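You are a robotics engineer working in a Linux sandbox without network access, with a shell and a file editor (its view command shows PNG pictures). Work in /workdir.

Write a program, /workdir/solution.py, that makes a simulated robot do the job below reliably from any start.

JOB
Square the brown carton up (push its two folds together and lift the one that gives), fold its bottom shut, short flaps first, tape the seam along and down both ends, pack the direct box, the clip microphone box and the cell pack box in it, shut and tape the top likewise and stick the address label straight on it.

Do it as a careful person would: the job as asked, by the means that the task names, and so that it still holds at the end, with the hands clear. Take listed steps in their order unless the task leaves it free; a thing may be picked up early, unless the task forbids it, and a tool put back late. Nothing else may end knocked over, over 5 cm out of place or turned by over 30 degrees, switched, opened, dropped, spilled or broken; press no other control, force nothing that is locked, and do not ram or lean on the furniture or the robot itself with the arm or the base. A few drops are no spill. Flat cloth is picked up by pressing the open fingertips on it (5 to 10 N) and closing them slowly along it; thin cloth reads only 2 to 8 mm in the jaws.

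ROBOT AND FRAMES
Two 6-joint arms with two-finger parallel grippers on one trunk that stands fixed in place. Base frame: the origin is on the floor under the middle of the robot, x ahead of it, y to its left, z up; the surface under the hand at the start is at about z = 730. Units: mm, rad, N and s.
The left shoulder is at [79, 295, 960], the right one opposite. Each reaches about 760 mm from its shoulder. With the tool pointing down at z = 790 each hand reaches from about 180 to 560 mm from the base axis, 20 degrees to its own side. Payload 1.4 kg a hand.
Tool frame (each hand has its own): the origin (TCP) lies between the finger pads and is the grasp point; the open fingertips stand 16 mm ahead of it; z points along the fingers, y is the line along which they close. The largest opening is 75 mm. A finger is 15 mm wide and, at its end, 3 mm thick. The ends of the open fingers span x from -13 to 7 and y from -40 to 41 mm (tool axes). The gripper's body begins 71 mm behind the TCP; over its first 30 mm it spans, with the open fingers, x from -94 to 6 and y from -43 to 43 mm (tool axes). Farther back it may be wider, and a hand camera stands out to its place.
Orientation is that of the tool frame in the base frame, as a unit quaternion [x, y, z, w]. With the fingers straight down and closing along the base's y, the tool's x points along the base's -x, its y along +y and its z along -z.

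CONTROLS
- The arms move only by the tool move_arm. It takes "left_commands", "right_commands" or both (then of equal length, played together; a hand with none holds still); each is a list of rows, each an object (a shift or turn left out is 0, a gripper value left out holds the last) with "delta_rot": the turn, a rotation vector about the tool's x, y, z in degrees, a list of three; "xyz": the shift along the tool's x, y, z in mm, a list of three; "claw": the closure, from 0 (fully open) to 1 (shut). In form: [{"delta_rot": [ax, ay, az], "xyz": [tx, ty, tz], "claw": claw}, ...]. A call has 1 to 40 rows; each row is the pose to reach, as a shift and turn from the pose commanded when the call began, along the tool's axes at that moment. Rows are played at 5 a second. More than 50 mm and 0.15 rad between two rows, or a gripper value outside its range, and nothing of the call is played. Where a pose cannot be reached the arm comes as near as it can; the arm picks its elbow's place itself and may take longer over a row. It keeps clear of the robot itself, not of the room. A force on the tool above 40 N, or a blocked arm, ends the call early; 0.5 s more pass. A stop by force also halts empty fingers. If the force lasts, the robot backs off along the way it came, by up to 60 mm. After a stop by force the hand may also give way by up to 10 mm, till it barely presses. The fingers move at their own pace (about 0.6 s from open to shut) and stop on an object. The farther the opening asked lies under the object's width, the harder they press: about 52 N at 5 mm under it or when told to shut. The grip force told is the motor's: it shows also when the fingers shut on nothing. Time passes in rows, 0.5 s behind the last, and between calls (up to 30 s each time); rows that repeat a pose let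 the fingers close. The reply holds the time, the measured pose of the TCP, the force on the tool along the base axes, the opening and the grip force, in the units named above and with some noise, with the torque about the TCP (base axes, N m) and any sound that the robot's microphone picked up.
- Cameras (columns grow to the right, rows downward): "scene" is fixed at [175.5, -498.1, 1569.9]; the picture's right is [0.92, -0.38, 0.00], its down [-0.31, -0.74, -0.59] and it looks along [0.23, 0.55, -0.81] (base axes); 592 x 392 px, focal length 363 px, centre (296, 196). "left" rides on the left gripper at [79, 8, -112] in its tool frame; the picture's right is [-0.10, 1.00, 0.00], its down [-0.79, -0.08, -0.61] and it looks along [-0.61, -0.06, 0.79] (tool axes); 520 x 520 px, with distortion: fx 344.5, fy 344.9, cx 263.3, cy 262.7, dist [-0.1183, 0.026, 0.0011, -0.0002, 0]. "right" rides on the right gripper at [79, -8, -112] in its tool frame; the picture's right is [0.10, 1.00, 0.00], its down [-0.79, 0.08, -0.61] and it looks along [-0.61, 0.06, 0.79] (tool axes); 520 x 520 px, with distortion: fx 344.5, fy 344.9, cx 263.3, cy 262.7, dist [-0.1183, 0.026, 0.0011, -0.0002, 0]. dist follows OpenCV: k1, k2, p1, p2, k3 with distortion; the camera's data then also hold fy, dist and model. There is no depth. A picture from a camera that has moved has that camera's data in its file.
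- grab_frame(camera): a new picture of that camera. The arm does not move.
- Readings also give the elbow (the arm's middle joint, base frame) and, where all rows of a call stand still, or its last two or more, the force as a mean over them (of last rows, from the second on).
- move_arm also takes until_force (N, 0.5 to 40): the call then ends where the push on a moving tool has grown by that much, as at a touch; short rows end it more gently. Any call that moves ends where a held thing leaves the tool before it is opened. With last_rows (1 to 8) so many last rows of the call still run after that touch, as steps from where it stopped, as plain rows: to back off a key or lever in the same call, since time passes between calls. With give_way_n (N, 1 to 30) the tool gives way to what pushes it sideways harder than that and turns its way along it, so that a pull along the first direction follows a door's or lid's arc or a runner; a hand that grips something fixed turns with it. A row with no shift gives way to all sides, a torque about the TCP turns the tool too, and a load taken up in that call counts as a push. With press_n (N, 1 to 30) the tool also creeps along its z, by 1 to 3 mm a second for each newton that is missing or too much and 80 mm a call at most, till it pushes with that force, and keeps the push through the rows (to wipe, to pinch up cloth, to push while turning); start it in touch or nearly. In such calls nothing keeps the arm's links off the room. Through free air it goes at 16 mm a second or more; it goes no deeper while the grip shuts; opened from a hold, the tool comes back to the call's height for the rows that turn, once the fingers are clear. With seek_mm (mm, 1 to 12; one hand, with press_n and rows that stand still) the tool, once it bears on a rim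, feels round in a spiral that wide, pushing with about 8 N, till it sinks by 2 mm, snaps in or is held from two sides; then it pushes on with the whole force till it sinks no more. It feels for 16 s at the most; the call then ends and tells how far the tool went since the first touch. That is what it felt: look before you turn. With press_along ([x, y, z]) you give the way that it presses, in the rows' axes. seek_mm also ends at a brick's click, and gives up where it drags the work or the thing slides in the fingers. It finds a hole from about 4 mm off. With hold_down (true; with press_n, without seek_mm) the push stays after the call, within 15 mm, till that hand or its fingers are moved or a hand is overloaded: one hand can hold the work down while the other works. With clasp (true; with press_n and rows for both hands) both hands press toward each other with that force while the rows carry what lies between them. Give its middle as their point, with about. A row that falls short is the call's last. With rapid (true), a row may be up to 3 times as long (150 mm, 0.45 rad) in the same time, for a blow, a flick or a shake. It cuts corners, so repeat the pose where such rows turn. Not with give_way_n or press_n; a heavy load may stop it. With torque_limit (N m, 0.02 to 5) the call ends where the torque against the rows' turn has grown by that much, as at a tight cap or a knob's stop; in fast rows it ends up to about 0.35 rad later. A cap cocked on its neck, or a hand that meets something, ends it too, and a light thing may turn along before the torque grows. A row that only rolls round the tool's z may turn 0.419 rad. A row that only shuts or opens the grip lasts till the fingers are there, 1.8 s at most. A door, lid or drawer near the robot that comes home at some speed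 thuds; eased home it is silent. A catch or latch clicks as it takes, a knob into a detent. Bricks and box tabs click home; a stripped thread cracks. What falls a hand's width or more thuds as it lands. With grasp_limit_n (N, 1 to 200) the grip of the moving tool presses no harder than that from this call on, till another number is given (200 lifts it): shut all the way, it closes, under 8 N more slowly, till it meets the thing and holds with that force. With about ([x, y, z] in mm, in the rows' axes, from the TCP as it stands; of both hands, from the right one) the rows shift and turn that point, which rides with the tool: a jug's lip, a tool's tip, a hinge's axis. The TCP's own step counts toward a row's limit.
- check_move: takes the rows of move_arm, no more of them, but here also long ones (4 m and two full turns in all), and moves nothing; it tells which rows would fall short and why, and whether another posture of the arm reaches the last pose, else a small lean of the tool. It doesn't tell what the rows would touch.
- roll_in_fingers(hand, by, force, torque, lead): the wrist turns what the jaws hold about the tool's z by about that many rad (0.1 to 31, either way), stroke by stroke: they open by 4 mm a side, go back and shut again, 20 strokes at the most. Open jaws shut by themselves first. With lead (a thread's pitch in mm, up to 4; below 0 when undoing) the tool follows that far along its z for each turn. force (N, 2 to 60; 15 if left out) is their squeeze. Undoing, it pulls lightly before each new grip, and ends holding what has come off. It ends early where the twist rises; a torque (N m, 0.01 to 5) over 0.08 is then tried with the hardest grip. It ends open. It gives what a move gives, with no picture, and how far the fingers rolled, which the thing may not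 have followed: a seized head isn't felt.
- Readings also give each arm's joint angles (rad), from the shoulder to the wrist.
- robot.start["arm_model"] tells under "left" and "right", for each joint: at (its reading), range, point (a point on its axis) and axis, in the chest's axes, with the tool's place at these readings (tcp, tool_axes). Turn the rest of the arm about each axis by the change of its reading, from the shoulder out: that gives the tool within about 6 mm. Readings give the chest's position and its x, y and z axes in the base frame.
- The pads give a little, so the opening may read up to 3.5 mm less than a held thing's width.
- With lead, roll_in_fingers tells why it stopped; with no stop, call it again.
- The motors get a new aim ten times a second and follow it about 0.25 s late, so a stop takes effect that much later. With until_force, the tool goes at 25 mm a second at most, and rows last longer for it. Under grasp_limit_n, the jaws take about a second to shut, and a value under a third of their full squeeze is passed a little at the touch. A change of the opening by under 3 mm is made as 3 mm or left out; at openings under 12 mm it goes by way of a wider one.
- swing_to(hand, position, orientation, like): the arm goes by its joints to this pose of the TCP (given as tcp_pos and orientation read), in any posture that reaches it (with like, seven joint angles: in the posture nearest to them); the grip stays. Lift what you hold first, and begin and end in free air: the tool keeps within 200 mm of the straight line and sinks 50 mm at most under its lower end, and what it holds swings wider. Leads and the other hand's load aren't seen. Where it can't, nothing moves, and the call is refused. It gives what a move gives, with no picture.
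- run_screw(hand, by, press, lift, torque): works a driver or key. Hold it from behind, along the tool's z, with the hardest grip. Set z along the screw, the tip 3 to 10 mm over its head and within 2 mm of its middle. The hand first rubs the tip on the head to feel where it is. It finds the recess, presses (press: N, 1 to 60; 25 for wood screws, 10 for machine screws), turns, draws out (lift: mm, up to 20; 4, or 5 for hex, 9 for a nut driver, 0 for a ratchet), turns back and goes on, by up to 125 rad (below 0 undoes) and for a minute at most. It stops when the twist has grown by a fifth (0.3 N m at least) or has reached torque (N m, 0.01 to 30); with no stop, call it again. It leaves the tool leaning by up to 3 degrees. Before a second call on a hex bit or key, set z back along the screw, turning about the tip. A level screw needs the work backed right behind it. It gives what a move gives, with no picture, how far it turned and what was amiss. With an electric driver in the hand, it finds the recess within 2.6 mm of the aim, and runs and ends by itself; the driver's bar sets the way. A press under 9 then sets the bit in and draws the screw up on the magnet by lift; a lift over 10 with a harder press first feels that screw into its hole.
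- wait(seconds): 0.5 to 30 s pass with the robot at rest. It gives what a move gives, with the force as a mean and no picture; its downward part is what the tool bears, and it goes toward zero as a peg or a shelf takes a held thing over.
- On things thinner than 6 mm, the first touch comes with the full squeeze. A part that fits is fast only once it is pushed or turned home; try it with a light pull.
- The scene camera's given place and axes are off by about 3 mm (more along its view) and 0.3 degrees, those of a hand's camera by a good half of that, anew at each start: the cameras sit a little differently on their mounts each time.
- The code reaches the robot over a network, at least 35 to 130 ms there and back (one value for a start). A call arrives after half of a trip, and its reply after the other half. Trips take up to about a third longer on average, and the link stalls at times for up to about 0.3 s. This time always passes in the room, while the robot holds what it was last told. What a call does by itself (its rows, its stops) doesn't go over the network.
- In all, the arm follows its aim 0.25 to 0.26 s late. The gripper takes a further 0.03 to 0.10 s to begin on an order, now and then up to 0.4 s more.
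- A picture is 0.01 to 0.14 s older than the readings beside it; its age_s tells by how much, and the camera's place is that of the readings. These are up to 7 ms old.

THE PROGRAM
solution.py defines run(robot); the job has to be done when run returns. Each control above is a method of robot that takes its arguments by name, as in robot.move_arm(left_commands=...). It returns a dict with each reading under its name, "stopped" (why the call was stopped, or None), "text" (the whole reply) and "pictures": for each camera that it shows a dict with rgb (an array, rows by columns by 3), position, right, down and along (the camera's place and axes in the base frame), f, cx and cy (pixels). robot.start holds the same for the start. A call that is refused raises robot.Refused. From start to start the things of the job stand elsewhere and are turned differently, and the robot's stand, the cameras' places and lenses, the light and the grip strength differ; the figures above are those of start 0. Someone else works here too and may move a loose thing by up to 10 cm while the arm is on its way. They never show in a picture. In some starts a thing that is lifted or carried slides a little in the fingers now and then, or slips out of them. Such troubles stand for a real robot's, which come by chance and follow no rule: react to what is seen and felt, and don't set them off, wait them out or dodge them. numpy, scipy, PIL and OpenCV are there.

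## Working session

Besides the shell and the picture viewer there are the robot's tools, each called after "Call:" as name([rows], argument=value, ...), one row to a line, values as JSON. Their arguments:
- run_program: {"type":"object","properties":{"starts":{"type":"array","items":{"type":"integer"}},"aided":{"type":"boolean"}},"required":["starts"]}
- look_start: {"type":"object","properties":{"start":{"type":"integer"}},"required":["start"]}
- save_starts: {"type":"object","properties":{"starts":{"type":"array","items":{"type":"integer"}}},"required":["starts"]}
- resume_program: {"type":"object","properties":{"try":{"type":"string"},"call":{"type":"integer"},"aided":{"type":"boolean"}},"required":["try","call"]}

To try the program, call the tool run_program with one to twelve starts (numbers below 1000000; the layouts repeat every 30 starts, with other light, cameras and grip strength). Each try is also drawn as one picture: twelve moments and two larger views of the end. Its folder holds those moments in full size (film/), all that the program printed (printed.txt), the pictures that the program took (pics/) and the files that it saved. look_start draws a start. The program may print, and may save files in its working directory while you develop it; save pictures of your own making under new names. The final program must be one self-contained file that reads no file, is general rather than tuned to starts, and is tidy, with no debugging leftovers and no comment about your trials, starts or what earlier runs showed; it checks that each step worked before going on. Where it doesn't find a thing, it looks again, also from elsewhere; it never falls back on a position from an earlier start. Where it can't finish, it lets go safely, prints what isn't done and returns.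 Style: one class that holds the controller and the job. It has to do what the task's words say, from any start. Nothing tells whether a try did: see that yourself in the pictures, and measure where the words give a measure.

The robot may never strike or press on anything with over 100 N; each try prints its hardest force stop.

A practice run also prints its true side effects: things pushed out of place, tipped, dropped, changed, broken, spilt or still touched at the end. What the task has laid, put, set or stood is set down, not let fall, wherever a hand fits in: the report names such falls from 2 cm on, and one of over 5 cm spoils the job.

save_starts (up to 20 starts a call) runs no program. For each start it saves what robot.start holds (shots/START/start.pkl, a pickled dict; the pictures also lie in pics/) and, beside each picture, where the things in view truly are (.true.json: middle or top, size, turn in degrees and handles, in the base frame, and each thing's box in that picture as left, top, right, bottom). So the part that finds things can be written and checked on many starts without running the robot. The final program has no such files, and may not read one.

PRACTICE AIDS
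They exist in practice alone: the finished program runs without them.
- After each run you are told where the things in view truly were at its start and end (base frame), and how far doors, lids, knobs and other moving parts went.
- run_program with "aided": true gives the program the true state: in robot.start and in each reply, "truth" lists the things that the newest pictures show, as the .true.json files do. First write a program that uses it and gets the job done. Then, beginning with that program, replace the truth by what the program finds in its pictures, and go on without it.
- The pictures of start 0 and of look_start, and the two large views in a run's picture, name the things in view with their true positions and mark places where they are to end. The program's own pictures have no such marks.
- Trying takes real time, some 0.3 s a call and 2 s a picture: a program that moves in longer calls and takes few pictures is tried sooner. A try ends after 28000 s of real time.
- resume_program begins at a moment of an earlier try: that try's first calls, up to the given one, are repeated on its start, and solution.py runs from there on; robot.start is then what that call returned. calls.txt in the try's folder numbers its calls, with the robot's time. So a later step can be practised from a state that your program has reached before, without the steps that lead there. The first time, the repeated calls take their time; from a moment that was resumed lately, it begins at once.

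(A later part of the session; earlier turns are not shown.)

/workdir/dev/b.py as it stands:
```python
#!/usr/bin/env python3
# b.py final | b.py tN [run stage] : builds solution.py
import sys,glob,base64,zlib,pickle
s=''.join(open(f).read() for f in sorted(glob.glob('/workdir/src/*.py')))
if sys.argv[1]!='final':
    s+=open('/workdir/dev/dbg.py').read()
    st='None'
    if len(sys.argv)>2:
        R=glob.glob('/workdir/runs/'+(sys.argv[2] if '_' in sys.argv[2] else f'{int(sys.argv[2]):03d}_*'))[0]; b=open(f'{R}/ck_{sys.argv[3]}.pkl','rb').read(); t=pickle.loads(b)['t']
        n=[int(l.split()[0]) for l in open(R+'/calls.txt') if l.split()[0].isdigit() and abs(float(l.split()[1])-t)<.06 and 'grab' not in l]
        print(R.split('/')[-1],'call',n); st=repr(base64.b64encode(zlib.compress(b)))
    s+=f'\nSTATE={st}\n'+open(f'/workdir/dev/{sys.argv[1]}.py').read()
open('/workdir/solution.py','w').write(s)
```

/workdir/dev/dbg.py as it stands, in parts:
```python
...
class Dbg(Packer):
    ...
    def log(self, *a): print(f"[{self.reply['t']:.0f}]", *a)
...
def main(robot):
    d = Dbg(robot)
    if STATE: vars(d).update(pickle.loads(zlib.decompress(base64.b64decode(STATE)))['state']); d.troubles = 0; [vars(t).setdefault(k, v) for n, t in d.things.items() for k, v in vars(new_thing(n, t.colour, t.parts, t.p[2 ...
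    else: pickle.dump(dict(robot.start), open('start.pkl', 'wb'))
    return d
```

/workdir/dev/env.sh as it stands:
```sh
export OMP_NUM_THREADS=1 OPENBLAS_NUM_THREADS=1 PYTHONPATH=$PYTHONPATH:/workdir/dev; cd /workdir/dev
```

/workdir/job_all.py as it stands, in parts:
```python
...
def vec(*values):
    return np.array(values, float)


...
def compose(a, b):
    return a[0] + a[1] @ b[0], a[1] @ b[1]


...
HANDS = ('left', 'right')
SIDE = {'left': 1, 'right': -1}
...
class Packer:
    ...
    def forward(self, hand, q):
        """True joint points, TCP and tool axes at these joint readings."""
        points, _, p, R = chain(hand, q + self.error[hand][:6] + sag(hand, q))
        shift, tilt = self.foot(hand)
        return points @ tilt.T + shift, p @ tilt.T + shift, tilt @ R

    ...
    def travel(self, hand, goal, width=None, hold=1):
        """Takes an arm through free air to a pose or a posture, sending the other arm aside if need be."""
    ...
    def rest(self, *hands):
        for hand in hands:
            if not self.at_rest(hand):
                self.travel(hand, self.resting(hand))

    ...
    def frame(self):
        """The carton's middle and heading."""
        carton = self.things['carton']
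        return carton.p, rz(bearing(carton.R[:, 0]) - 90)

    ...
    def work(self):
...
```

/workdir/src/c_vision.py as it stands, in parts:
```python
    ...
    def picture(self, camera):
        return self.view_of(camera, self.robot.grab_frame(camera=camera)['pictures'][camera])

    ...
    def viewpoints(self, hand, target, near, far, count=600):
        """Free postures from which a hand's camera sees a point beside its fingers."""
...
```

```bash
cd /workdir; cat src/c_vision.py; cat src/a_pictures.py
```

```text
    # --------------------------------------------------------------------------------------------- seeing

    def picture(self, camera):
        return self.view_of(camera, self.robot.grab_frame(camera=camera)['pictures'][camera])

    def view_of(self, camera, shot):
        """A picture without distortion, balanced on the grey of the table, and all that tells where it was taken."""
        rgb, f, c = shot['rgb'], vec(shot['f'], shot.get('fy', shot['f'])), vec(shot['cx'], shot['cy'])
        if 'dist' in shot:
            rgb = cv2.undistort(rgb, np.array([[f[0], 0, c[0]], [0, f[1], c[1]], [0, 0, 1]]), vec(*shot['dist']))
        given = vec(*shot['position']), np.array([shot['right'], shot['down'], shot['along']]).T
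        view = SimpleNamespace(camera=camera, f=f, c=c, given=given, tints={}, hidden=np.zeros(rgb.shape[:2], np.uint8),
                               joints={hand: self.joints(hand) for hand in HANDS},
                               widths={hand: self.reply[hand + '_width'] for hand in HANDS})
        self.place_camera(view)
        self.mask_robot(view)
        rgb = cv2.GaussianBlur(rgb.astype(np.float32), (0, 0), 0.6)
        rows, columns = np.nonzero(view.hidden[::4, ::4] == 0)
        rays = np.c_[(4 * np.c_[columns, rows] - c) / f, np.ones(len(rows))] @ view.R.T
        ground = view.p + rays * (view.p[2] - TABLE) / np.maximum(-rays[:, 2:], 1e-3)
        pixels = rgb[4 * rows, 4 * columns] + 1
        weight = np.where((np.abs(ground[:, :2] - (450, -100)) < (220, 520)).all(1), 1, 0.05) * (pixels.min(1) > 55)
        grey = np.ones(3)
        for limit in (0.25, 0.15, 0.08):
            neutral = weight * ((pixels / grey).min(1) > (1 - limit) * (pixels / grey).max(1)) + 1e-9
            grey = np.average(pixels, 0, neutral)
        view.hsv = cv2.cvtColor((rgb / grey).astype(np.float32), cv2.COLOR_RGB2HSV)
        return view

    def place_camera(self, view):
        error, pose = self.error[view.camera][-6:], view.given
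        if view.camera in HANDS:
            q = view.joints[view.camera]
            pose = compose(self.forward(view.camera, q)[1:], compose(invert(chain(view.camera, q)[2:]), pose))
        view.p, view.R = compose(pose, (error[3:], turn(error[:3])))

    def mask_robot(self, view):
        view.hidden[:] = 0
        for hand in HANDS:
            q, half = view.joints[hand], view.widths[hand] / 2
            balls = self.balls(hand, q, 2 * half, load=None)
            _, p, R = self.forward(hand, q)
            for side in (-1, 1):
                finger = [(x, side * y, z) for xs, ys, z in (((7, -10), (half - 1, half + 5), 17),
                                                             ((7, -94), (half - 1, half + 40), -62))
                          for x in xs for y in ys]
                paint(view.hidden, view, p + np.array(finger) @ R.T)
            if hand == view.camera:
                view.hidden[int(view.c[1] + 0.3 * view.f[1]):] = 1
                balls = balls[:9]
            depth = (balls[:, :3] - view.p) @ view.R[:, 2]
            for ball, distance in zip(balls[depth > 30], depth[depth > 30]):
                centre = project(view, ball[:3])
                if np.abs(centre - view.c).max() < 900:
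                    radius = (ball[3] + 8) * view.f[0] / distance * np.linalg.norm(ball[:3] - view.p) / distance
                    cv2.circle(view.hidden, tuple(int(v) for v in centre), int(radius), 1, -1)
        view.hidden[:] = cv2.dilate(view.hidden, np.ones((7, 7), np.uint8))

    def evidence(self, view, thing, colour):
        """A colour of a thing in a picture; NaN where the robot or a nearer thing is in the way."""
        hidden = np.zeros_like(view.hidden)
        distance = np.linalg.norm(thing.p - view.p)
        for other in self.things.values():
            for piece in parts_of(other, hidden=True) if other.name != thing.name else []:
                points = corners(piece)
                nearer = np.linalg.norm(piece.centre - view.p) < distance and points[:, 2].max() > thing.p[2]
                if nearer or thing.name == 'table':
                    paint(hidden, view, points)
        hidden = cv2.dilate(hidden, np.ones((3, 3), np.uint8)) | view.hidden
        return np.where(hidden, np.nan, tint(view, colour)).astype(np.float32)

    def search(self, thing, views, low, high, yaws, step):
        """Puts a thing on the table where the pictures best show it, within a range of x, y and added yaw."""
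        pieces, is_gun = parts_of(thing), thing.name == 'gun'
        pivot = pieces[0].centre if is_gun else thing.p
        spacing = np.sqrt(sum(np.prod(np.sort(2 * piece.half)[1:]) for piece in pieces) / 70)
        inside = np.vstack([lattice(piece, spacing, 4) for piece in pieces]) - pivot
        hull = cv2.convexHull(inside[:, :2].astype(np.float32))[:, 0]
        rim = np.vstack([np.linspace(a, b, 2 + int(np.linalg.norm(a - b) / spacing))[1:]
                         + unit(b - a)[::-1] * (1, -1) * (10 + step) for a, b in zip(hull, np.roll(hull, -1, 0))])
        rim = np.c_[rim, np.full(len(rim), TABLE - pivot[2])]
        shares = cache(lambda colour: [self.evidence(view, thing, colour) for view in views])

        def share(probes, yaw, shown, hidden, colour=thing.colour):
            """For each place, the colour's share among the probes and some more that show it and that do not."""
            points, count = places[:, None] + probes @ rz(yaw).T, shown + hidden
            for view, image in zip(views, shares(colour)):
                values = sample(image, project(view, points))
                shown, count = shown + np.nansum(values, 1), count + np.isfinite(values).sum(1)
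            return shown / count

        places = np.array([(x, y, pivot[2]) for x in np.arange(low[0], high[0] + 1, step)
                           for y in np.arange(low[1], high[1] + 1, step)])
        taken = self.obstacles(('table', 'leaflet', thing.name))
        free = gaps(np.c_[places, np.full(len(places), 12)][:, None], taken) > 0
        places = places[free] if free.any() and thing.name in BOXES else places
        rough = share(GUN_HUB, 0, 0, 3, 'blue') if is_gun else share(inside[::len(inside) // 12 + 1], 0, 0, 3)
        places = places[np.argsort(-rough)[:500]]
        scores = np.array([share(inside, yaw, 0, 0.15 * len(inside)) - 0.6 * share(rim, yaw, 1, 2) for yaw in yaws])
        if is_gun:
            handle = lattice(pieces[1], 15, 10) - pivot
            scores += np.array([share(handle, yaw, 0, 5, 'blue') - 0.4 for yaw in yaws])
        yaw, place = np.unravel_index(scores.argmax(), scores.shape)
        thing.p, thing.R = compose((places[place], rz(yaws[yaw])), (thing.p - pivot, thing.R))
        return scores.max()

    def search_handle(self, gun, views):
        """Puts a gun that does not lie flat where the pictures best show its handle and its roll."""
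        shift = vec(*np.mgrid[-300:301:10, -300:301:10].reshape(2, -1), np.zeros(61 ** 2)).T
        images = {colour: [self.evidence(view, gun, colour) for view in views] for colour in ('blue', 'orange')}

        def share(colour, probes, R):
            points = gun.p + shift[:, None] + probes @ R.T
            values = np.hstack([sample(image, project(view, points)) for view, image in zip(views, images[colour])])
            return np.nansum(values, 1) / (np.isfinite(values).sum(1) + 0.5 * len(probes))

        turned = [rz(yaw) @ gun.R for yaw in range(0, 360, 8)]
        scores = np.array([share('blue', GUN_SHAFT, R) + share('orange', GUN_RIM, R)
                           - 0.5 * share('blue', GUN_SHAFT[:2] - (35, 0, 0), R) for R in turned])
        yaw, place = np.unravel_index(scores.argmax(), scores.shape)
        gun.p, gun.R = gun.p + shift[place], turned[yaw]

    def stand(self, thing):
        """Lowers or lifts a thing onto the table."""
        thing.p = thing.p + (TABLE - points_of(thing)[:, 2].min()) * UP

    def fit(self, things, views, reaches, bend=None, calibrate=False, spread=(40, 40, 0, 0, 0, 15)):
        """Moves things till their outlines lie on the edges in the pictures, which are sought within each reach.

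        spread tells how far a thing may shift and turn: along the base's axes, or those of the tool that holds it.
        bend tells the same of the carton's angles. With calibrate the errors of arms and cameras are fitted too.
        Each thing is told the share of its visible outline that matches, and the doubt that is left of its pose.
        """
        before = [copy.copy(thing) for thing in things]
        bend = np.zeros(9) if bend is None else np.asarray(bend, float)
        spreads = [np.r_[spread, bend if thing.shape is not None else []] for thing in things]
        spreads += [ARM_SPREAD, ARM_SPREAD, SCENE_SPREAD] if calibrate else []
        cuts, sigma = np.cumsum([len(s) for s in spreads])[:-1], np.concatenate(spreads)
        x, free = np.zeros(len(sigma)), np.flatnonzero(sigma)
        if calibrate:
            x[cuts[-3]:] = np.concatenate([self.error[camera] for camera in HANDS + ('scene',)]) / sigma[cuts[-3]:]

        def adopt(values):
            values = np.split(values * sigma, cuts)
            for thing, old, change in zip(things, before, values):
                axes = self.pose(thing.holder)[1] if thing.holder else np.eye(3)
                thing.p, thing.R = old.p + axes @ change[:3], turn(axes @ np.radians(change[3:6])) @ old.R
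                if thing.shape is not None:
                    thing.shape = old.shape + change[6:]
                    self.stand(thing)
            if calibrate:
                self.error = dict(zip(HANDS + ('scene',), values[-3:]))
                for view in views:
                    self.place_camera(view)

        def misses(values):
            adopt(values)
            points = [points_of(thing) for thing in things]
            return np.concatenate([np.zeros(0)] + [
                ((project(view, points[k][a] * (1 - share) + points[k][b] * share) - target) * normal).sum(1)
                for k, view, a, b, share, target, normal in matches])

        for reach in reaches:
            matches, visible = [], np.zeros(len(things))
            for (k, thing), view in itertools.product(enumerate(things), views):
                a, b, share, pixel, normal = outline(view, thing, 4 if view.camera == 'scene' else 8)
                if len(a):
                    colour = self.evidence(view, thing, thing.colour)
                    both_sides = sample(colour, pixel - 2 * normal) + sample(colour, pixel + 2 * normal)
                    visible[k] += np.isfinite(both_sides).sum()
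                    zoom = np.clip(view.f[0] / np.linalg.norm(thing.p - view.p), 1, 2.5)
                    offset = edge_offsets(colour, contrast(view, thing.colour), pixel, normal,
                                          int(reach * zoom) if view.camera in HANDS else max(3, reach // 3))
                    target, good = pixel + offset[:, None] * normal, np.isfinite(offset)
                    matches.append((k, view, a[good], b[good], share[good], target[good], normal[good] / zoom))
            miss = misses(x)
            slope = np.array([misses(x + 0.01 * np.eye(len(x))[i]) - miss for i in free]).T / 0.01
            change = np.zeros(len(free))
            for scale in np.geomspace(reach / 1.5, max(0.8, reach / 8), 8):
                weighted = slope.T / (1 + ((miss + slope @ change) / scale) ** 2) ** 2 / max(2, reach / 3) ** 2
                information = weighted @ slope + np.eye(len(free))
                change = -np.linalg.solve(information, weighted @ miss + x[free])
            x[free] += change
            miss = misses(x)
        owner = np.concatenate([np.zeros(0)] + [np.full(len(match[2]), match[0]) for match in matches])
        doubt = np.zeros(len(x))
        doubt[free] = np.sqrt(np.diag(np.linalg.inv(information))) * sigma[free]
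        for k, (thing, own) in enumerate(zip(things, np.split(doubt, cuts))):
            thing.match = (np.abs(miss[owner == k]) < (3 if thing.holder else 2)).sum() / (visible[k] + 3)
            thing.doubt = np.linalg.norm(own[:6])
            if thing.holder:
                thing.grip = compose(invert(self.pose(thing.holder)), (thing.p, thing.R))

    def fit_best(self, thing, views, starts, **options):
        """Fits a thing from each of some poses, and keeps the fit that matches best."""
        fits = []
        for p, R in starts:
            fits.append(copy.copy(thing))
            fits[-1].p, fits[-1].R = p, R
            self.fit(fits[-1:], views, (18, 9, 4), **options)
        vars(thing).update(vars(max(fits, key=lambda fitted: fitted.match)))

    def slot_side(self, views):
        """Above 0 if the flat carton's upper flaps part on the side where they should."""
        carton, darkness = self.things['carton'], np.zeros(2)
        for view, (k, x) in itertools.product(views, enumerate((30, -30))):
            strip = np.array([[(x + dx, 6, z) for dx in range(-12, 13, 2)] for z in (-110, -90, -70, 70, 90, 110)])
            value = self.shown(view, view.hsv[..., 2], carton.p + strip @ carton.R.T)
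            darkness[k] += np.nansum(np.maximum(0.85 - value.min(1) / np.median(value, 1), 0))
        return darkness[0] - darkness[1]

    def recognise(self, views):
        """Finds all things in the survey's pictures, and with them the errors of the arms and cameras."""
        scene = [view for view in views if view.camera == 'scene']
        carton = new_thing('carton', 'brown', [], 0, np.r_[2.0, np.zeros(8)])
        carton.R = ON_ITS_FRONT
        self.stand(carton)
        wanted = [(carton, 180, 10, 15), (new_thing('gun', 'gun', GUN, 29, extra=GUN_NOSE), 360, 5, 10)]
        wanted += [(new_thing(name, colour, [part((0, 0, 0), size / 2)], size[2] / 2), 180, 15, 8)
                   for name, (colour, size) in BOXES.items()]

        def find(thing, period, turn_step, step, pictures, least):
            if self.search(thing, pictures, (200, -750), (900, 480), np.arange(0, period, turn_step), step) > least:
                self.things[thing.name] = thing

        self.things, self.unseen = {}, []
        for entry in wanted:
            find(*entry, scene, 0.45)
        if 'carton' not in self.things:
            find(*wanted[0], views, 0)
        self.fit(list(self.things.values()), scene, (24, 12, 6))
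        self.fit(list(self.things.values()), views, (48, 36, 24, 12), calibrate=True, spread=(5, 5, 0, 0, 0, 3))
        for view in views:
            self.mask_robot(view)
        for entry in wanted:
            thing = entry[0]
            if thing.name not in self.things or thing.match < 0.55 or thing.name == 'gun':
                find(*entry, views, 0.2)
            if thing.name in BOXES:
                self.fit_best(thing, views, [(thing.p, rz(yaw) @ thing.R) for yaw in (0, 90)])
        if self.slot_side(views) < 0:
            carton.R = rz(180) @ carton.R
        self.fit(list(self.things.values()), views, (12, 6, 4, 3), calibrate=True)
< truncated lines 245-282 >
...long']]).T
        return compose(invert(chain(hand, self.joints(hand))[2:]), (vec(*shot['position']), axes))

    def viewpoints(self, hand, target, near, far, count=600):
        """Free postures from which a hand's camera sees a point beside its fingers."""
        place, axes = self.mounts[hand]
        heading, pitch, lean, roll, distance = self.random.uniform(
            (-35, -10, -35, -90, near), (35, 85, 35, 90, far), (count, 5)).T
        R = rz(bearing(target - SHOULDER[hand]) + heading) @ ry(-pitch) @ rx(lean) @ rz(roll) @ DOWN
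        ray = R @ axes @ unit(vec(0, -0.36, 1))
        q = self.inverse(hand, (target - ray * distance[:, None] - R @ place, R))
        q = q[(slack(q) > 8) & (ray[:, 2] < -0.45)]
        return q[(self.clearance(hand, q) > 28) & (self.apart(hand, q) > 70)] if len(q) else q

    def survey_views(self):
        """Pictures of the whole table from postures that differ as much as possible."""
        targets = {'left': [(400, 350), (600, 200), (400, 150), (620, 0), (450, 0), (350, -100), (500, -150),
                            (400, -200), (450, -80)],
                   'right': [(420, -520), (520, -450), (680, -300), (400, -350), (330, -220), (520, -220),
                             (420, -150), (660, -80), (450, -30)]}
        self.rest(*HANDS)
        views = [self.picture('scene')]
        for hand in HANDS:
            used = [self.aim[hand]]
            for x, y in targets[hand]:
                q = self.viewpoints(hand, vec(x, y, TABLE), 280, 450)
                if len(q):
                    novelty = np.linalg.norm((q[:, None] - used) * vec(0.3, 1, 1, 1, 1.5, 0.6), axis=-1).min(1)
                    used.append(q[novelty.argmax()])
                    self.travel(hand, used[-1], hold=3)
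                    views.append(self.picture(hand))
            views.append(self.picture('scene'))
            self.rest(hand)
        return views

    def survey(self):
        """Looks the table over, once more if a thing is missing."""
        views = []
        for _ in range(2):
            views += self.survey_views()
            self.recognise(views)
            missing = [name for name in ('carton', 'gun', 'feeder', *BOXES)
                       if name not in self.things or self.things[name].match < 0.35]
            if not missing:
                return
        raise RuntimeError('not found: ' + ', '.join(missing))

    def cameras_on(self, thing):
        """The cameras that have a thing before them."""
        cameras = ['scene']
        for hand in HANDS:
            place, axes = compose(self.pose(hand), self.mounts[hand])
            local = (points_of(thing) - place) @ axes
            if ((np.abs(local[:, :2]).max(1) < 0.75 * local[:, 2]) & (local[:, 1] < 0.25 * local[:, 2])).mean() > 0.2:
                cameras.append(hand)
        return cameras

    def place(self, thing, views, bend=None, around=130, doubt=3.5):
        """Fits a thing where it was or, failing that, around there; leaves it as it was if it isn't seen well."""
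        old = copy.copy(thing)
        if bend is None and thing.shape is not None and thing.shape[SHEAR] > 20:
            bend = [2.5] + [1.5] * 8
        self.fit([thing], views, (18, 9, 4), bend)
        if thing.match < 0.6:
            near = copy.copy(thing)
            vars(thing).update(vars(old))
            span = 180 if thing.name == 'gun' else 90 if around > 200 or thing.name in BOXES else 40
            self.search(thing, views, old.p - around, old.p + around, np.arange(-span, span + 1, 8), 9)
            yaws = (0, 90) if thing.name in BOXES else (0,)
            self.fit_best(thing, views, [(thing.p, rz(yaw) @ thing.R) for yaw in yaws], bend=bend)
            if thing.match < near.match + 0.1:
                vars(thing).update(vars(near))
        if thing.match > 0.42 and thing.doubt < doubt:
            return True
        vars(thing).update(vars(old))
        return False

    def glance(self, name, bend=None):
        """Looks for a thing without moving; tells whether it was seen."""
        thing = self.things[name]
        return self.place(thing, [self.picture(camera) for camera in self.cameras_on(thing)], bend)

    def close_view(self, hand, target):
        """A picture of a point by a hand's camera, from the nearest posture that has it in view; or none."""
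        q = self.viewpoints(hand, target, 230, 420)
        if not len(q) or self.load(hand):
            return []
        self.travel(hand, q[np.linalg.norm(q - self.aim[hand], axis=1).argmin()], hold=3)
        return [self.picture(hand)]

    def views_around(self, target):
        """Pictures of a point by both hands, and by the scene camera with the arms out of the way."""
        views = []
        for hand in HANDS:
            views += self.close_view(hand, target)
            self.rest(hand)
        return views + [self.picture('scene')]

    def seek(self, name, bend=None):
        """Finds a thing in pictures from several places, near where it was and then farther around."""
        thing = self.things[name]
        for around in (130, 400):
            if self.place(thing, self.views_around(thing.p), bend, around):
                return thing
        raise RuntimeError(f'the {name} is not to be seen')

    def look(self, name, bend=None):
        """Finds where a thing is now, if possible without moving."""
        return self.things[name] if self.glance(name, bend) else self.seek(name, bend)

    def review(self):
        """Checks in a picture of the scene whether things have been moved."""
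        views = [self.picture('scene')]
        for name, thing in self.things.items():
            if name not in ('leaflet', *self.packed) and not thing.holder:
                old = copy.copy(thing)
                seen = self.place(thing, views, doubt=10) and thing.match > 0.55
                if not seen or np.linalg.norm(points_of(thing) - points_of(old), axis=1).mean() < 12:
                    vars(thing).update(vars(old))
                elif name == 'feeder':
                    self.choose_stations()

    def best_guess(self, guesses, views, bend=None, least=0.5):
        """Seeks each guess at how a thing lies and gives the index of the best; the first one counts more."""
        worth = [guess.match if self.place(guess, views, bend, 260) else 0 for guess in guesses]
        worth[0] *= 1.15
        if max(worth) < least:
            raise RuntimeError(f'the {guesses[0].name} is not to be seen')
        return np.argmax(worth)

    def find_carton(self):
        """Finds the carton after a mishap, in which it may have tipped over or sprung open or shut."""
        carton, (c, Y) = self.things['carton'], self.frame()
        if self.glance('carton') and carton.match > 0.75:
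            return
        ways = [(self.turns, carton.shape)]
        if self.turns == LYING:
            ways += [(LYING, np.r_[shear, np.zeros(8)]) for shear in (2, 25, 55, 90)]
        if carton.shape[SHEAR] > 75 and not self.packed:
            ways += [(turns, carton.shape) for turns in (self.turns - 1, self.turns + 1) if LYING <= turns <= UPRIGHT]
        guesses = [self.posed_carton(turns, c, Y, shape) for turns, shape in ways]
        best = self.best_guess(guesses, self.views_around(c), [8] + [6] * 8)
        self.turns, self.things['carton'] = ways[best][0], guesses[best]

    def find_fallen_gun(self):
        """Finds the gun however it rests, and gives the pictures; unless it is plain to see, it looks again."""
        views = []
        for enough in (0.62, 0.45, 0.4):
            views += self.views_around(self.things['gun'].p)
            guesses = [gun_resting(self.things['gun'], *rest) for rest in GUN_RESTS]
            for guess in guesses:
                if lies_flat(guess):
                    self.search(guess, views, guess.p - 300, guess.p + 300, np.arange(0, 360, 8), 9)
                else:
                    self.search_handle(guess, views)
                self.fit([guess], views, (18, 12, 9, 4))
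            best = max(guesses, key=lambda guess: guess.match * (guess.doubt < 4))
            if best.match > 0.3:
                self.things['gun'] = best
            if best.match > enough:
                return views
        raise RuntimeError('the gun is not to be seen')

    def find_fallen_box(self, name):
        """Finds a box on either of its sides, and gives the pictures."""
        box = self.things[name]
        half = box.parts[0].half[[0, 2, 1]]
        guesses = [copy.copy(box), new_thing(name, box.colour, [part((0, 0, 0), half)], half[2])]
        guesses[1].p, guesses[1].R = level(box.p, guesses[1].p[2]), box.R
        views = self.views_around(box.p)
        self.things[name] = guesses[self.best_guess(guesses, views, least=0.4)]
        return views

    def find_fallen(self, name):
        """Finds a thing that has left the hand; it may lie on another side now, aslant, or in the carton."""
        if name in BOXES and self.turns == UPRIGHT and self.in_carton(name):
            self.packed.append(name)
            self.jumbled = True
            self.things[name].p = self.things['carton'].p - 30 * UP
            return
        views = self.find_fallen_box(name) if name in BOXES else self.find_fallen_gun()
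        aslant = copy.copy(self.things[name])
        self.fit([aslant], views, (12, 9, 6, 4), spread=(10, 10, 6, 8, 8, 8))
        if aslant.match > self.things[name].match + 0.08:
            self.things[name] = aslant

    def approach(self, name, poses, width, bend=None):
        """Takes the hands to poses by a thing, and again if it then shows that the thing is gone or has been moved."""
        for tried in range(4):
            before = points_of(self.things[name])
            self.gather(poses(), width)
            if not self.glance(name, bend) and not tried and not any(map(self.load, HANDS)):
                self.seek(name, bend)
            elif np.abs(points_of(self.things[name]) - before).mean() < 6:
                return
        raise RuntimeError(f'the {name} does not stay in its place')


# --------------------------------------------------------------------------------------------- pictures

# Hue, its tolerance, and the least and most saturation of each colour.
COLOURS = {'brown': (32, 13, 0.19, 0.66), 'orange': (24, 11, 0.49, 2), 'purple': (265, 28, 0.17, 2),
           'green': (137, 40, 0.17, 2), 'blue': (215, 22, 0.3, 2)}


def ramp(x, middle, width):
    return np.clip((x - middle) / width + 0.5, 0, 1)


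def project(view, points):
    local = (points - view.p) @ view.R
    return local[..., :2] / np.maximum(local[..., 2:], 1.0) * view.f + view.c


def sample(image, pixels):
    """Image values at pixel places of any shape; NaN outside."""
    flat = np.clip(pixels.reshape(-1, 2), -9, 9999).astype(np.float32)
    rows = np.resize(flat, (len(flat) // 512 + 1, 512, 2))
    values = cv2.remap(image, rows, None, cv2.INTER_LINEAR, borderValue=np.nan)
    return values.ravel()[:len(flat)].reshape(pixels.shape[:-1])


def paint(mask, view, points):
    """Fills the outline of some points; gives the indices of its corners, or none if it is behind the camera."""
    ahead = np.flatnonzero((points - view.p) @ view.R[:, 2] > 12)
    if len(ahead) < min(len(points), max(8, len(points) // 2)):
        return []
    pixels = project(view, points[ahead]).astype(np.float32)
    hull = cv2.convexHull(pixels, returnPoints=False)[:, 0]
    cv2.fillConvexPoly(mask, (pixels[hull] * 8).round().astype(np.int32), 1, shift=3)
    return ahead[hull]


def tint(view, colour):
    """How much each pixel has a colour, from 0 to 1."""
    if colour not in view.tints:
        hue, saturation, value = cv2.split(view.hsv)
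        if colour in COLOURS:
            middle, span, least, most = COLOURS[colour]
            share = (ramp(span, np.abs(wrap(hue - middle)), 0.4 * span) * ramp(saturation, least, 0.12)
                     * ramp(most, saturation, 0.12))
        elif colour == 'gun':
            share = np.maximum(tint(view, 'orange'), tint(view, 'blue'))
        elif colour == 'dark':
            share = ramp(0.56, value, 0.15) * ramp(0.4, saturation, 0.1)
        elif colour == 'pale':
            share = ramp(value, 0.6, 0.15) * ramp(0.17, saturation, 0.1)
        else:
            fine = np.abs(cv2.GaussianBlur(value, (0, 0), 0.8) - cv2.GaussianBlur(value, (0, 0), 2.5))
            share = ramp(cv2.blur(ramp(fine, 0.035, 0.03), (9, 9) if view.camera == 'scene' else (21, 21)), 0.2, 0.3)
        view.tints[colour] = (255 * share).round().astype(np.uint8)
    return view.tints[colour].astype(np.float32) / 255


def contrast(view, colour):
    """A measure that falls evenly across the edges of a colour."""
    _, saturation, value = cv2.split(view.hsv)
    return -value if colour == 'dark' else -saturation if colour == 'pale' else saturation * np.sqrt(value)


def outline(view, thing, spacing=7):
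    """Places on a thing's outline: two corners of the thing, the share between them, pixel and outward normal."""
    mask = np.zeros(view.hidden.shape, np.uint8)
    points, edges, first = [], [], 0
    for piece in parts_of(thing):
        points.append(corners(piece))
        hull = paint(mask, view, points[-1])
        edges += [(first + a, first + b) for a, b in zip(hull, np.roll(hull, -1))]
        first += len(points[-1])
    for piece in thing.covers:
        paint(mask, view, thing.p + corners(piece) @ thing.R.T)
    points = np.vstack(points)
    a, b = np.array(edges, int).reshape(-1, 2).T
    along = project(view, points[b]) - project(view, points[a])
    length = np.linalg.norm(along, axis=1)
    counts = np.where(length > 4, np.clip(length / spacing, 1, 80), 0).astype(int)
    edge = np.repeat(np.arange(len(a)), counts)
    share = ((np.arange(len(edge)) - (np.cumsum(counts) - counts)[edge] + 0.5) / counts[edge])[:, None]
    a, b, normal = a[edge], b[edge], along[edge, ::-1] * (1, -1) / length[edge, None]
    pixel = project(view, points[a] * (1 - share) + points[b] * share)
    keep = sample(mask.astype(np.float32), pixel + 2 * normal) < 0.3
    return a[keep], b[keep], share[keep], pixel[keep], normal[keep]


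def edge_offsets(share, level, pixel, normal, reach):
    """How far out along each normal a colour ends; NaN where it does not."""
    k = 2 + reach // 12
    offsets = np.arange(-reach - k, reach + k + 1)
    line = pixel[:, None] + offsets[:, None] * normal[:, None]
    means = np.lib.stride_tricks.sliding_window_view(sample(share, line), k, axis=1).mean(-1)
    drop = np.nan_to_num(means[:, :-k - 1] - means[:, k + 1:])
    best = (drop * (1 - 0.4 * (offsets[k:-k] / reach) ** 2)).argmax(1)
    rows = np.arange(len(pixel))
    near = np.nan_to_num(sample(level, line)[rows[:, None], best[:, None] + k + np.arange(-2, 3)])
    fall = np.maximum(-np.diff(near), 1e-6) ** 2
    found = offsets[best + k] + fall @ np.arange(-1.5, 2) / fall.sum(1) + 0.4
    return np.where(drop[rows, best] > 0.45, found, np.nan)
```

```bash
. /workdir/dev/env.sh; cat > t10.py <<'EOF'
TROUBLES = 6; ROLL = True; LAST = 4
def wall_views(d):
    c, Y = d.frame()
    for hand in HANDS:
        s = SIDE[hand]; target = c + Y @ vec(0, s * 104, 20)
        q = d.viewpoints(hand, target, 200, 330, 3000)
        P = np.array([compose(d.forward(hand, k)[1:], d.mounts[hand])[0] for k in q]) - target
        face = s * (P @ Y[:, 1]) / np.linalg.norm(P, axis=1)
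        d.travel(hand, q[face.argmax()], hold=3); d.picture(hand); d.log('wall', hand, d.npic, face.max()); d.rest(hand)
def run(robot):
    d = main(robot)
    try: d.work()
    except SystemExit: pass
    wall_views(d)
    print([t for t in d.reply.get('truth', []) if 'tape' in t['name']])
EOF
python3 b.py t10
```

```text
(no output)
```

Call:
run_program(starts=[122,128,141,120], aided=true)

```text
start 122: the program ran to its end; ended at 658 s after 351 calls; force stops 0; side effects: none; picture: runs/103_start122/film.png
truly, at the start (base frame, mm): brown carton middle [375.0, -211.0, 732.0], turned 63.0 degrees; direct box middle [496.0, 145.0, 748.0], turned -172.0 degrees; brown carton inside top [414.0, -232.0, 803.0], turned 63.0 degrees; clip microphone box middle [360.0, 142.0, 746.0], turned 49.0 degrees; cell pack box middle [607.0, -166.0, 745.0], turned 123.0 degrees; address label middle [635.0, 45.0, 805.0], turned -108.0 degrees; brown carton left top flap middle [287.0, -200.0, 738.0], turned to 0.0 degrees (shut 90.0, open 0.0); brown carton front top flap middle [298.0, -172.0, 732.0], turned to 0.0 degrees (shut 90.0, open 0.0); brown carton left wall middle [361.0, -238.0, 738.0], turned to 2.0 degrees (shut 90.0, open 0.0); brown carton back top flap middle [362.0, -47.0, 741.0], turned to 0.0 degrees (shut 90.0, open 0.0); brown carton back wall middle [439.0, -87.0, 741.0], turned to 178.0 degrees (shut 90.0, open 0.0); brown carton left bottom flap middle [434.0, -276.0, 738.0], turned to 0.0 degrees (shut 90.0, open 0.0); brown carton front bottom flap middle [451.0, -251.0, 732.0], turned to 0.0 degrees (shut 90.0, open 0.0); brown carton back bottom flap middle [515.0, -127.0, 741.0], turned to 0.0 degrees (shut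 90.0, open 0.0)
truly, at the end (base frame, mm): brown carton middle [357.0, -122.0, 851.0], turned -84.0 degrees; direct box middle [428.0, 286.0, 748.0], turned 180.0 degrees; brown carton inside top [428.0, -114.0, 896.0], turned -84.0 degrees; clip microphone box middle [279.0, 256.0, 746.0], turned 89.0 degrees; cell pack box middle [550.0, 254.0, 745.0], turned -91.0 degrees; address label middle [635.0, 45.0, 805.0], turned -108.0 degrees
truly, parts that move: brown carton left top flap turns from 90 (shut) to 0 (open) degrees: 0 at the start, 0 to 0.4 on the way, 0.4 at the end; brown carton front top flap turns from 90 (shut) to 0 (open) degrees: 0 at the start, -0.5 to 1 on the way, -0.2 at the end; brown carton left wall turns from 90 (shut) to 0 (open) degrees: 2 at the start, 2 to 135 on the way, 87.2 at the end; brown carton back top flap turns from 90 (shut) to 0 (open) degrees: 0 at the start, 0 to 0.8 on the way, 0.8 at the end; brown carton back wall turns from 90 (shut) to 0 (open) degrees: 178 at the start, 45 to 178 on the way, 92.8 at the end; brown carton left bottom flap turns from 90 (shut) to 0 (open) degrees: 0 at the start, 0 to 149.4 on the way, 90.5 at the end; brown carton front bottom flap turns from 90 (shut) to 0 (open) degrees: 0 at the start, 0 to 90.4 on the way, 90.3 at the end; brown carton back bottom flap turns from 90 (shut) to 0 (open) degrees: 0 at the start, -1.4 to 90.3 on the way, 90.3 at the end

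start 128: the program ran to its end; ended at 616 s after 304 calls; force stops 0; side effects: none; picture: runs/103_start128/film.png
truly, at the start (base frame, mm): brown carton middle [488.0, -136.0, 732.0], turned -90.0 degrees; direct box middle [565.0, 63.0, 748.0], turned -118.0 degrees; brown carton inside top [443.0, -136.0, 803.0], turned -90.0 degrees; clip microphone box middle [341.0, 125.0, 746.0], turned -95.0 degrees; cell pack box middle [547.0, 190.0, 745.0], turned 5.0 degrees; address label middle [671.0, 54.0, 805.0], turned -90.0 degrees; brown carton left bottom flap middle [406.0, -106.0, 738.0], turned to 0.0 degrees (shut 90.0, open 0.0); brown carton front bottom flap middle [402.0, -136.0, 732.0], turned to 0.0 degrees (shut 90.0, open 0.0); brown carton back bottom flap middle [402.0, -276.0, 741.0], turned to 0.0 degrees (shut 90.0, open 0.0); brown carton left wall middle [488.0, -106.0, 738.0], turned to 2.0 degrees (shut 90.0, open 0.0); brown carton back wall middle [488.0, -276.0, 741.0], turned to 178.0 degrees (shut 90.0, open 0.0); brown carton left top flap middle [570.0, -106.0, 738.0], turned to 0.0 degrees (shut 90.0, open 0.0); brown carton front top flap middle [574.0, -136.0, 732.0], turned to 0.0 degrees (shut 90.0, open 0.0); brown carton back top flap middle [574.0, -276.0, 741.0], turned to 0.0 degrees (shut 90.0, open 0.0); label feeder middle [709.0, 54.0, 767.0], turned -90.0 degrees
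truly, at the end (base frame, mm): brown carton middle [345.0, -138.0, 851.0], turned -89.0 degrees; direct box middle [527.0, 234.0, 748.0], turned 0.0 degrees; brown carton inside top [417.0, -138.0, 896.0], turned -89.0 degrees; clip microphone box middle [409.0, 265.0, 746.0], turned -90.0 degrees; cell pack box middle [499.0, 325.0, 745.0], turned 0.0 degrees; address label middle [671.0, 54.0, 805.0], turned -90.0 degrees
truly, parts that move: brown carton left bottom flap turns from 90 (shut) to 0 (open) degrees: 0 at the start, 0 to 149.1 on the way, 90.4 at the end; brown carton front bottom flap turns from 90 (shut) to 0 (open) degrees: 0 at the start, 0 to 90.3 on the way, 90.3 at the end; brown carton back bottom flap turns from 90 (shut) to 0 (open) degrees: 0 at the start, -1.4 to 90.3 on the way, 90.3 at the end; brown carton left wall turns from 90 (shut) to 0 (open) degrees: 2 at the start, 2 to 135 on the way, 87.2 at the end; brown carton back wall turns from 90 (shut) to 0 (open) degrees: 178 at the start, 45 to 178 on the way, 92.8 at the end; brown carton left top flap turns from 90 (shut) to 0 (open) degrees: 0 at the start, 0 to 0 on the way, 0 at the end; brown carton front top flap turns from 90 (shut) to 0 (open) degrees: 0 at the start, 0 to 1 on the way, 0.3 at the end; brown carton back top flap turns from 90 (shut) to 0 (open) degrees: 0 at the start, 0 to 0.7 on the way, 0.7 at the end

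start 141: the program ran to its end; ended at 711 s after 367 calls; force stops 0; side effects: none; picture: runs/103_start141/film.png
truly, at the start (base frame, mm): direct box middle [486.0, 46.0, 748.0], turned 158.0 degrees; brown carton inside top [462.0, -232.0, 803.0], turned -65.0 degrees; clip microphone box middle [503.0, 144.0, 746.0], turned 165.0 degrees; cell pack box middle [702.0, 64.0, 745.0], turned 6.0 degrees; address label middle [666.0, -70.0, 805.0], turned -93.0 degrees; brown carton left bottom flap middle [415.0, -220.0, 738.0], turned to 0.0 degrees (shut 90.0, open 0.0); brown carton front bottom flap middle [424.0, -249.0, 732.0], turned to 0.0 degrees (shut 90.0, open 0.0); brown carton left wall middle [489.0, -186.0, 738.0], turned to 2.0 degrees (shut 90.0, open 0.0); brown carton back bottom flap middle [482.0, -376.0, 741.0], turned to 0.0 degrees (shut 90.0, open 0.0); brown carton back wall middle [561.0, -340.0, 741.0], turned to 178.0 degrees (shut 90.0, open 0.0); brown carton left top flap middle [564.0, -151.0, 738.0], turned to 0.0 degrees (shut 90.0, open 0.0); brown carton front top flap middle [580.0, -177.0, 732.0], turned to 0.0 degrees (shut 90.0, open 0.0); brown carton back top flap middle [639.0, -304.0, 741.0], turned to 0.0 degrees (shut 90.0, open 0.0)
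truly, at the end (base frame, mm): brown carton middle [352.0, -126.0, 851.0], turned -86.0 degrees; direct box middle [397.0, 288.0, 748.0], turned -180.0 degrees; brown carton inside top [423.0, -121.0, 896.0], turned -86.0 degrees; clip microphone box middle [520.0, 258.0, 746.0], turned 90.0 degrees; cell pack box middle [612.0, 289.0, 745.0], turned 30.0 degrees; address label middle [666.0, -70.0, 805.0], turned -93.0 degrees
truly, parts that move: brown carton left bottom flap turns from 90 (shut) to 0 (open) degrees: 0 at the start, 0 to 149.5 on the way, 90.6 at the end; brown carton front bottom flap turns from 90 (shut) to 0 (open) degrees: 0 at the start, 0 to 90.3 on the way, 90.3 at the end; brown carton left wall turns from 90 (shut) to 0 (open) degrees: 2 at the start, 2 to 135 on the way, 87.2 at the end; brown carton back bottom flap turns from 90 (shut) to 0 (open) degrees: 0 at the start, -1.4 to 90.3 on the way, 90.3 at the end; brown carton back wall turns from 90 (shut) to 0 (open) degrees: 178 at the start, 45 to 178 on the way, 92.8 at the end; brown carton left top flap turns from 90 (shut) to 0 (open) degrees: 0 at the start, 0 to 0.2 on the way, 0.2 at the end; brown carton front top flap turns from 90 (shut) to 0 (open) degrees: 0 at the start, -0.5 to 0.9 on the way, -0.1 at the end; brown carton back top flap turns from 90 (shut) to 0 (open) degrees: 0 at the start, 0 to 1 on the way, 1 at the end

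start 120: the program ran to its end; ended at 576 s after 280 calls; force stops 0; side effects: none; picture: runs/103_start120/film.png
truly, at the start (base frame, mm): brown carton middle [420.0, -101.0, 732.0], turned -88.0 degrees; direct box middle [346.0, 303.0, 748.0], turned -24.0 degrees; brown carton inside top [375.0, -103.0, 803.0], turned -88.0 degrees; clip microphone box middle [342.0, 172.0, 746.0], turned -60.0 degrees; cell pack box middle [452.0, 90.0, 745.0], turned -5.0 degrees; address label middle [499.0, 265.0, 805.0], turned -63.0 degrees; brown carton left bottom flap middle [336.0, -74.0, 738.0], turned to 0.0 degrees (shut 90.0, open 0.0); brown carton front bottom flap middle [333.0, -104.0, 732.0], turned to 0.0 degrees (shut 90.0, open 0.0); brown carton left wall middle [419.0, -71.0, 738.0], turned to 2.0 degrees (shut 90.0, open 0.0); brown carton back bottom flap middle [337.0, -244.0, 741.0], turned to 0.0 degrees (shut 90.0, open 0.0); brown carton back wall middle [424.0, -241.0, 741.0], turned to 178.0 degrees (shut 90.0, open 0.0); label feeder middle [533.0, 282.0, 767.0], turned -63.0 degrees; brown carton left top flap middle [501.0, -69.0, 738.0], turned to 0.0 degrees (shut 90.0, open 0.0); brown carton front top flap middle [506.0, -99.0, 732.0], turned to 0.0 degrees (shut 90.0, open 0.0); brown carton back top flap middle [510.0, -239.0, 741.0], turned to 0.0 degrees (shut 90.0, open 0.0); carton leaflet middle [723.0, -68.0, 863.0], turned -85.0 degrees
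truly, at the end (base frame, mm): brown carton middle [356.0, -150.0, 851.0], turned -87.0 degrees; direct box middle [346.0, 303.0, 748.0], turned -24.0 degrees; brown carton inside top [428.0, -147.0, 896.0], turned -87.0 degrees; clip microphone box middle [353.0, 436.0, 746.0], turned 0.0 degrees; cell pack box middle [502.0, 439.0, 745.0], turned 60.0 degrees; address label middle [499.0, 265.0, 805.0], turned -63.0 degrees
truly, parts that move: brown carton left bottom flap turns from 90 (shut) to 0 (open) degrees: 0 at the start, 0 to 149.2 on the way, 90.4 at the end; brown carton front bottom flap turns from 90 (shut) to 0 (open) degrees: 0 at the start, 0 to 90.4 on the way, 90.3 at the end; brown carton left wall turns from 90 (shut) to 0 (open) degrees: 2 at the start, 2 to 135 on the way, 87.2 at the end; brown carton back bottom flap turns from 90 (shut) to 0 (open) degrees: 0 at the start, -1.3 to 90.3 on the way, 90.3 at the end; brown carton back wall turns from 90 (shut) to 0 (open) degrees: 178 at the start, 45 to 178 on the way, 92.8 at the end; brown carton left top flap turns from 90 (shut) to 0 (open) degrees: 0 at the start, 0 to 0.4 on the way, 0.4 at the end; brown carton front top flap turns from 90 (shut) to 0 (open) degrees: 0 at the start, 0 to 0.9 on the way, 0.3 at the end; brown carton back top flap turns from 90 (shut) to 0 (open) degrees: 0 at the start, 0 to 1 on the way, 0.8 at the end
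```

```bash
cd /workdir/runs; for s in 122 128 141 120; do echo == $s; sed -n '/lay_tape/,$p' 103_start$s/log.txt | grep -v "^\[[0-9]*\]  see" | cut -c1-170 | awk '/roll \(-(1[0-9][0-9]|8[0-9])/ || !/roll/' ; done
```

```text
== 122
[535] lay_tape
[536]  grip gun v104 m0.67 d4.6 by(0 0 0) 0deg (450 -277 1002) e(6 3 2)
[537]   roll (-130, -50) (0 -129 -52) true(1 -132 -54) C(430 -114 851)y4 b91/90/90/90 t?/-0/1/? 
[538]   roll (-122, -50) (2 -121 -50) true(2 -126 -54) C(430 -114 851)y4 b91/90/90/90 t?/-0/1/? 
[540]   roll (-116, -50) (2 -108 -51) true(1 -116 -54) C(430 -114 851)y4 b91/90/90/90 t?/-0/1/? rip
[541]   roll (-116, -25) (1 -109 -27) true(1 -114 -32) C(430 -114 852)y4 b91/90/90/90 t?/-0/0/? rip
[543]   roll (-116, -4) (2 -108 -3) true(2 -116 -8) C(430 -113 852)y4 b91/90/90/90 t?/-0/0/? 
[544]   roll (-116, -2) (3 -112 -1) true(3 -115 -4) C(430 -114 852)y4 b91/90/90/90 t?/-0/0/? 
[545]   roll (-116, 8) (4 -115 9) true(4 -118 5) C(430 -114 851)y4 b91/90/90/90 t?/-0/0/? 
[546]   roll (-106, 20) (3 -107 20) true(3 -110 18) C(430 -114 851)y4 b91/90/90/90 t?/-0/0/? 
[548]   roll (-86, 18) (0 -86 16) true(1 -89 13) C(430 -114 851)y4 b91/90/90/90 t?/-0/0/? 
[549]   roll (-86, 18) (2 -87 18) true(4 -89 15) C(430 -114 851)y4 b91/90/90/90 t?/-0/0/? 
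[549]  grip gun v105 m0.92 d4.3 by(0 0 0) 0deg (446 -215 1072) e(5 2 2)
[551]   roll (-86, 12) (1 -82 13) true(3 -84 10) C(430 -114 851)y4 b91/90/90/90 t?/-0/0/? 
[552]   roll (-84, 12) (1 -79 12) true(3 -84 10) C(431 -114 851)y4 b91/90/90/90 t?/-0/0/? rip
[553]   roll (-80, 12) (4 -77 11) true(5 -79 11) C(431 -114 851)y4 b91/90/90/90 t?/-0/0/? 
[587]  grip gun v106 m0.91 d4.3 by(0 0 0) 0deg (419 115 975) e(1 6 3)
[617] set_down right (422 -535 759)
[625]  grip gun v107 m0.90 d4.3 by(0 0 0) 0deg (422 -536 792) e(8 4 1)
[638] wall left 111 0.8909652817022082
[652] wall right 112 0.8563747144867581
[]
== 128
[489] lay_tape
[490]  grip gun v81 m0.65 d4.5 by(0 0 0) 0deg (413 -306 1001) e(-7 1 4)
[492]   roll (-130, -50) (-1 -130 -53) true(2 -133 -56) C(419 -139 851)y-0 b90/90/90/90 t?/?/?/? 
[493]   roll (-122, -50) (1 -121 -50) true(3 -125 -54) C(419 -139 851)y-0 b90/90/90/90 t?/?/?/? 
[494]   roll (-116, -50) (3 -108 -50) true(4 -117 -54) C(418 -139 851)y-0 b90/90/90/90 t?/?/?/? rip
[496]   roll (-116, -25) (1 -108 -28) true(1 -114 -32) C(418 -139 851)y-0 b90/90/90/90 t?/?/?/? rip
[497]   roll (-116, -4) (2 -107 -3) true(1 -115 -8) C(419 -139 852)y-0 b90/90/90/90 t?/?/?/? rip
[499]   roll (-116, -2) (3 -110 0) true(2 -116 -3) C(419 -139 851)y-0 b90/90/90/90 t?/?/?/? 
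[500]   roll (-116, 8) (2 -115 7) true(1 -119 3) C(419 -139 851)y-0 b90/90/90/90 t?/?/?/? 
[501]   roll (-106, 20) (3 -105 21) true(2 -110 18) C(419 -139 851)y-0 b90/90/90/90 t?/?/?/? 
[503]   roll (-86, 18) (-1 -86 17) true(1 -90 14) C(419 -139 851)y-0 b90/90/90/90 t?/?/?/? 
[504]   roll (-86, 18) (1 -85 19) true(2 -90 15) C(419 -139 851)y-0 b90/90/90/90 t?/?/?/? 
[504]  grip gun v82 m0.68 d4.4 by(0 0 0) 0deg (415 -242 1073) e(-6 2 3)
[506]   roll (-86, 12) (3 -80 13) true(4 -85 10) C(419 -139 851)y-0 b90/90/90/90 t?/?/?/? 
[507]   roll (-84, 12) (4 -78 12) true(5 -82 10) C(419 -139 851)y-0 b90/90/90/90 t?/?/?/? rip
[508]   roll (-80, 12) (2 -75 11) true(2 -81 11) C(419 -139 851)y-0 b90/90/90/90 t?/?/?/? 
[544]  grip gun v83 m0.94 d4.2 by(0 0 0) 0deg (414 85 973) e(-8 3 -3)
[575] set_down right (450 -595 759)
[582]  grip gun v84 m0.76 d3.9 by(3 1 3) 3deg (454 -595 789) e(-5 1 2)
[596] wall left 88 0.8841212063499282
[610] wall right 89 0.8362667950829866
[]
== 141
[589] lay_tape
[591]  grip gun v109 m0.74 d4.5 by(0 0 0) 0deg (444 -293 1001) e(7 -1 4)
[592]   roll (-130, -50) (-1 -131 -53) true(-3 -130 -57) C(427 -127 851)y4 b91/90/90/90 t0/?/-0/? 
[593]   roll (-122, -50) (0 -122 -52) true(-2 -121 -55) C(427 -127 851)y4 b91/90/90/90 t0/?/-0/? 
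[595]   roll (-116, -50) (3 -111 -50) true(1 -115 -55) C(427 -126 852)y4 b91/90/90/90 t0/?/-0/? 
[597]   roll (-116, -25) (2 -112 -25) true(0 -115 -30) C(427 -126 852)y4 b91/90/90/90 t0/?/-0/? rip
[598]   roll (-116, -4) (1 -111 -4) true(-2 -114 -10) C(427 -126 852)y4 b91/90/90/90 t0/?/-0/? rip
[599]   roll (-116, -2) (2 -114 -2) true(2 -115 -6) C(427 -126 852)y4 b91/90/90/90 t0/?/-0/? 
[600]   roll (-116, 8) (3 -116 9) true(3 -116 6) C(427 -126 851)y4 b91/90/90/90 t0/?/-0/? 
[602]   roll (-106, 20) (2 -106 20) true(1 -105 17) C(427 -126 851)y4 b91/90/90/90 t0/?/-0/? 
[603]   roll (-86, 18) (2 -85 18) true(1 -85 15) C(427 -126 851)y4 b91/90/90/90 t0/?/-0/? 
[604]   roll (-86, 18) (3 -86 18) true(3 -85 15) C(427 -126 851)y4 b91/90/90/90 t0/?/-0/? 
[604]  grip gun v110 m0.84 d4.3 by(0 0 0) 0deg (443 -226 1073) e(6 -1 3)
[606]   roll (-86, 12) (4 -79 13) true(3 -79 10) C(427 -126 851)y4 b91/90/90/90 t0/?/-0/? 
[607]   roll (-84, 12) (2 -78 12) true(4 -78 10) C(427 -126 851)y4 b91/90/90/90 t0/?/-0/? rip
[608]   roll (-80, 12) (2 -75 12) true(3 -75 11) C(427 -126 851)y4 b91/90/90/90 t0/?/-0/? 
[643]  grip gun v111 m0.95 d4.3 by(0 0 0) 0deg (421 102 973) e(2 2 -3)
[673] set_down right (449 -597 759)
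[681]  grip gun v112 m0.92 d4.2 by(0 0 0) 0deg (448 -598 789) e(8 -2 3)
[694] wall left 116 0.8919517487292034
[706] wall right 117 0.8026496924173774
[]
== 120
[449] lay_tape
[450]  grip gun v74 m0.74 d4.5 by(0 0 0) 0deg (432 -312 1000) e(-6 3 9)
[451]   roll (-130, -50) (-1 -131 -53) true(0 -132 -61) C(430 -148 851)y3 b90/90/90/90 t?/?/0/1 
[452]   roll (-122, -50) (1 -122 -49) true(4 -124 -57) C(430 -148 851)y3 b90/90/90/90 t?/?/0/1 
[454]   roll (-116, -50) (2 -110 -49) true(2 -117 -59) C(430 -148 852)y3 b90/90/90/90 t?/?/0/1 
[456]   roll (-116, -25) (-1 -110 -27) true(0 -115 -36) C(430 -148 852)y3 b90/90/90/90 t?/?/0/1 rip
[457]   roll (-116, -4) (2 -109 -5) true(2 -115 -14) C(430 -148 852)y3 b90/90/90/90 t?/?/0/1 rip
[458]   roll (-116, -2) (2 -113 -2) true(4 -115 -11) C(430 -148 852)y3 b90/90/90/90 t?/?/0/1 
[460]   roll (-116, 8) (4 -116 8) true(6 -117 1) C(430 -148 851)y3 b90/90/90/90 t?/?/0/1 
[461]   roll (-106, 20) (3 -105 21) true(4 -108 13) C(430 -148 851)y3 b90/90/90/90 t?/?/0/1 
[462]   roll (-86, 18) (1 -85 19) true(5 -89 11) C(430 -148 851)y3 b90/90/90/90 t?/?/0/1 
[464]   roll (-86, 18) (3 -86 18) true(4 -86 11) C(430 -148 851)y3 b90/90/90/90 t?/?/0/1 
[464]  grip gun v75 m0.92 d4.3 by(0 0 0) 0deg (433 -247 1073) e(-5 3 7)
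[465]   roll (-86, 12) (8 -79 18) true(9 -82 10) C(430 -148 851)y3 b90/90/90/90 t?/?/0/1 rip
[466]   roll (-84, 12) (4 -77 17) true(7 -80 10) C(430 -148 851)y3 b90/90/90/90 t?/?/0/1 
[468]   roll (-80, 12) (2 -75 15) true(5 -79 11) C(430 -148 851)y3 b90/90/90/90 t?/?/0/1 rip
[503]  grip gun v76 m0.93 d4.3 by(0 0 0) 0deg (416 81 973) e(-11 6 0)
[534] set_down right (508 -508 759)
[542]  grip gun v77 m0.94 d3.7 by(0 0 0) 0deg (506 -509 792) e(-6 1 1)
[556] wall left 81 0.8888851816183989
[570] wall right 82 0.8530261219886441
[]
```

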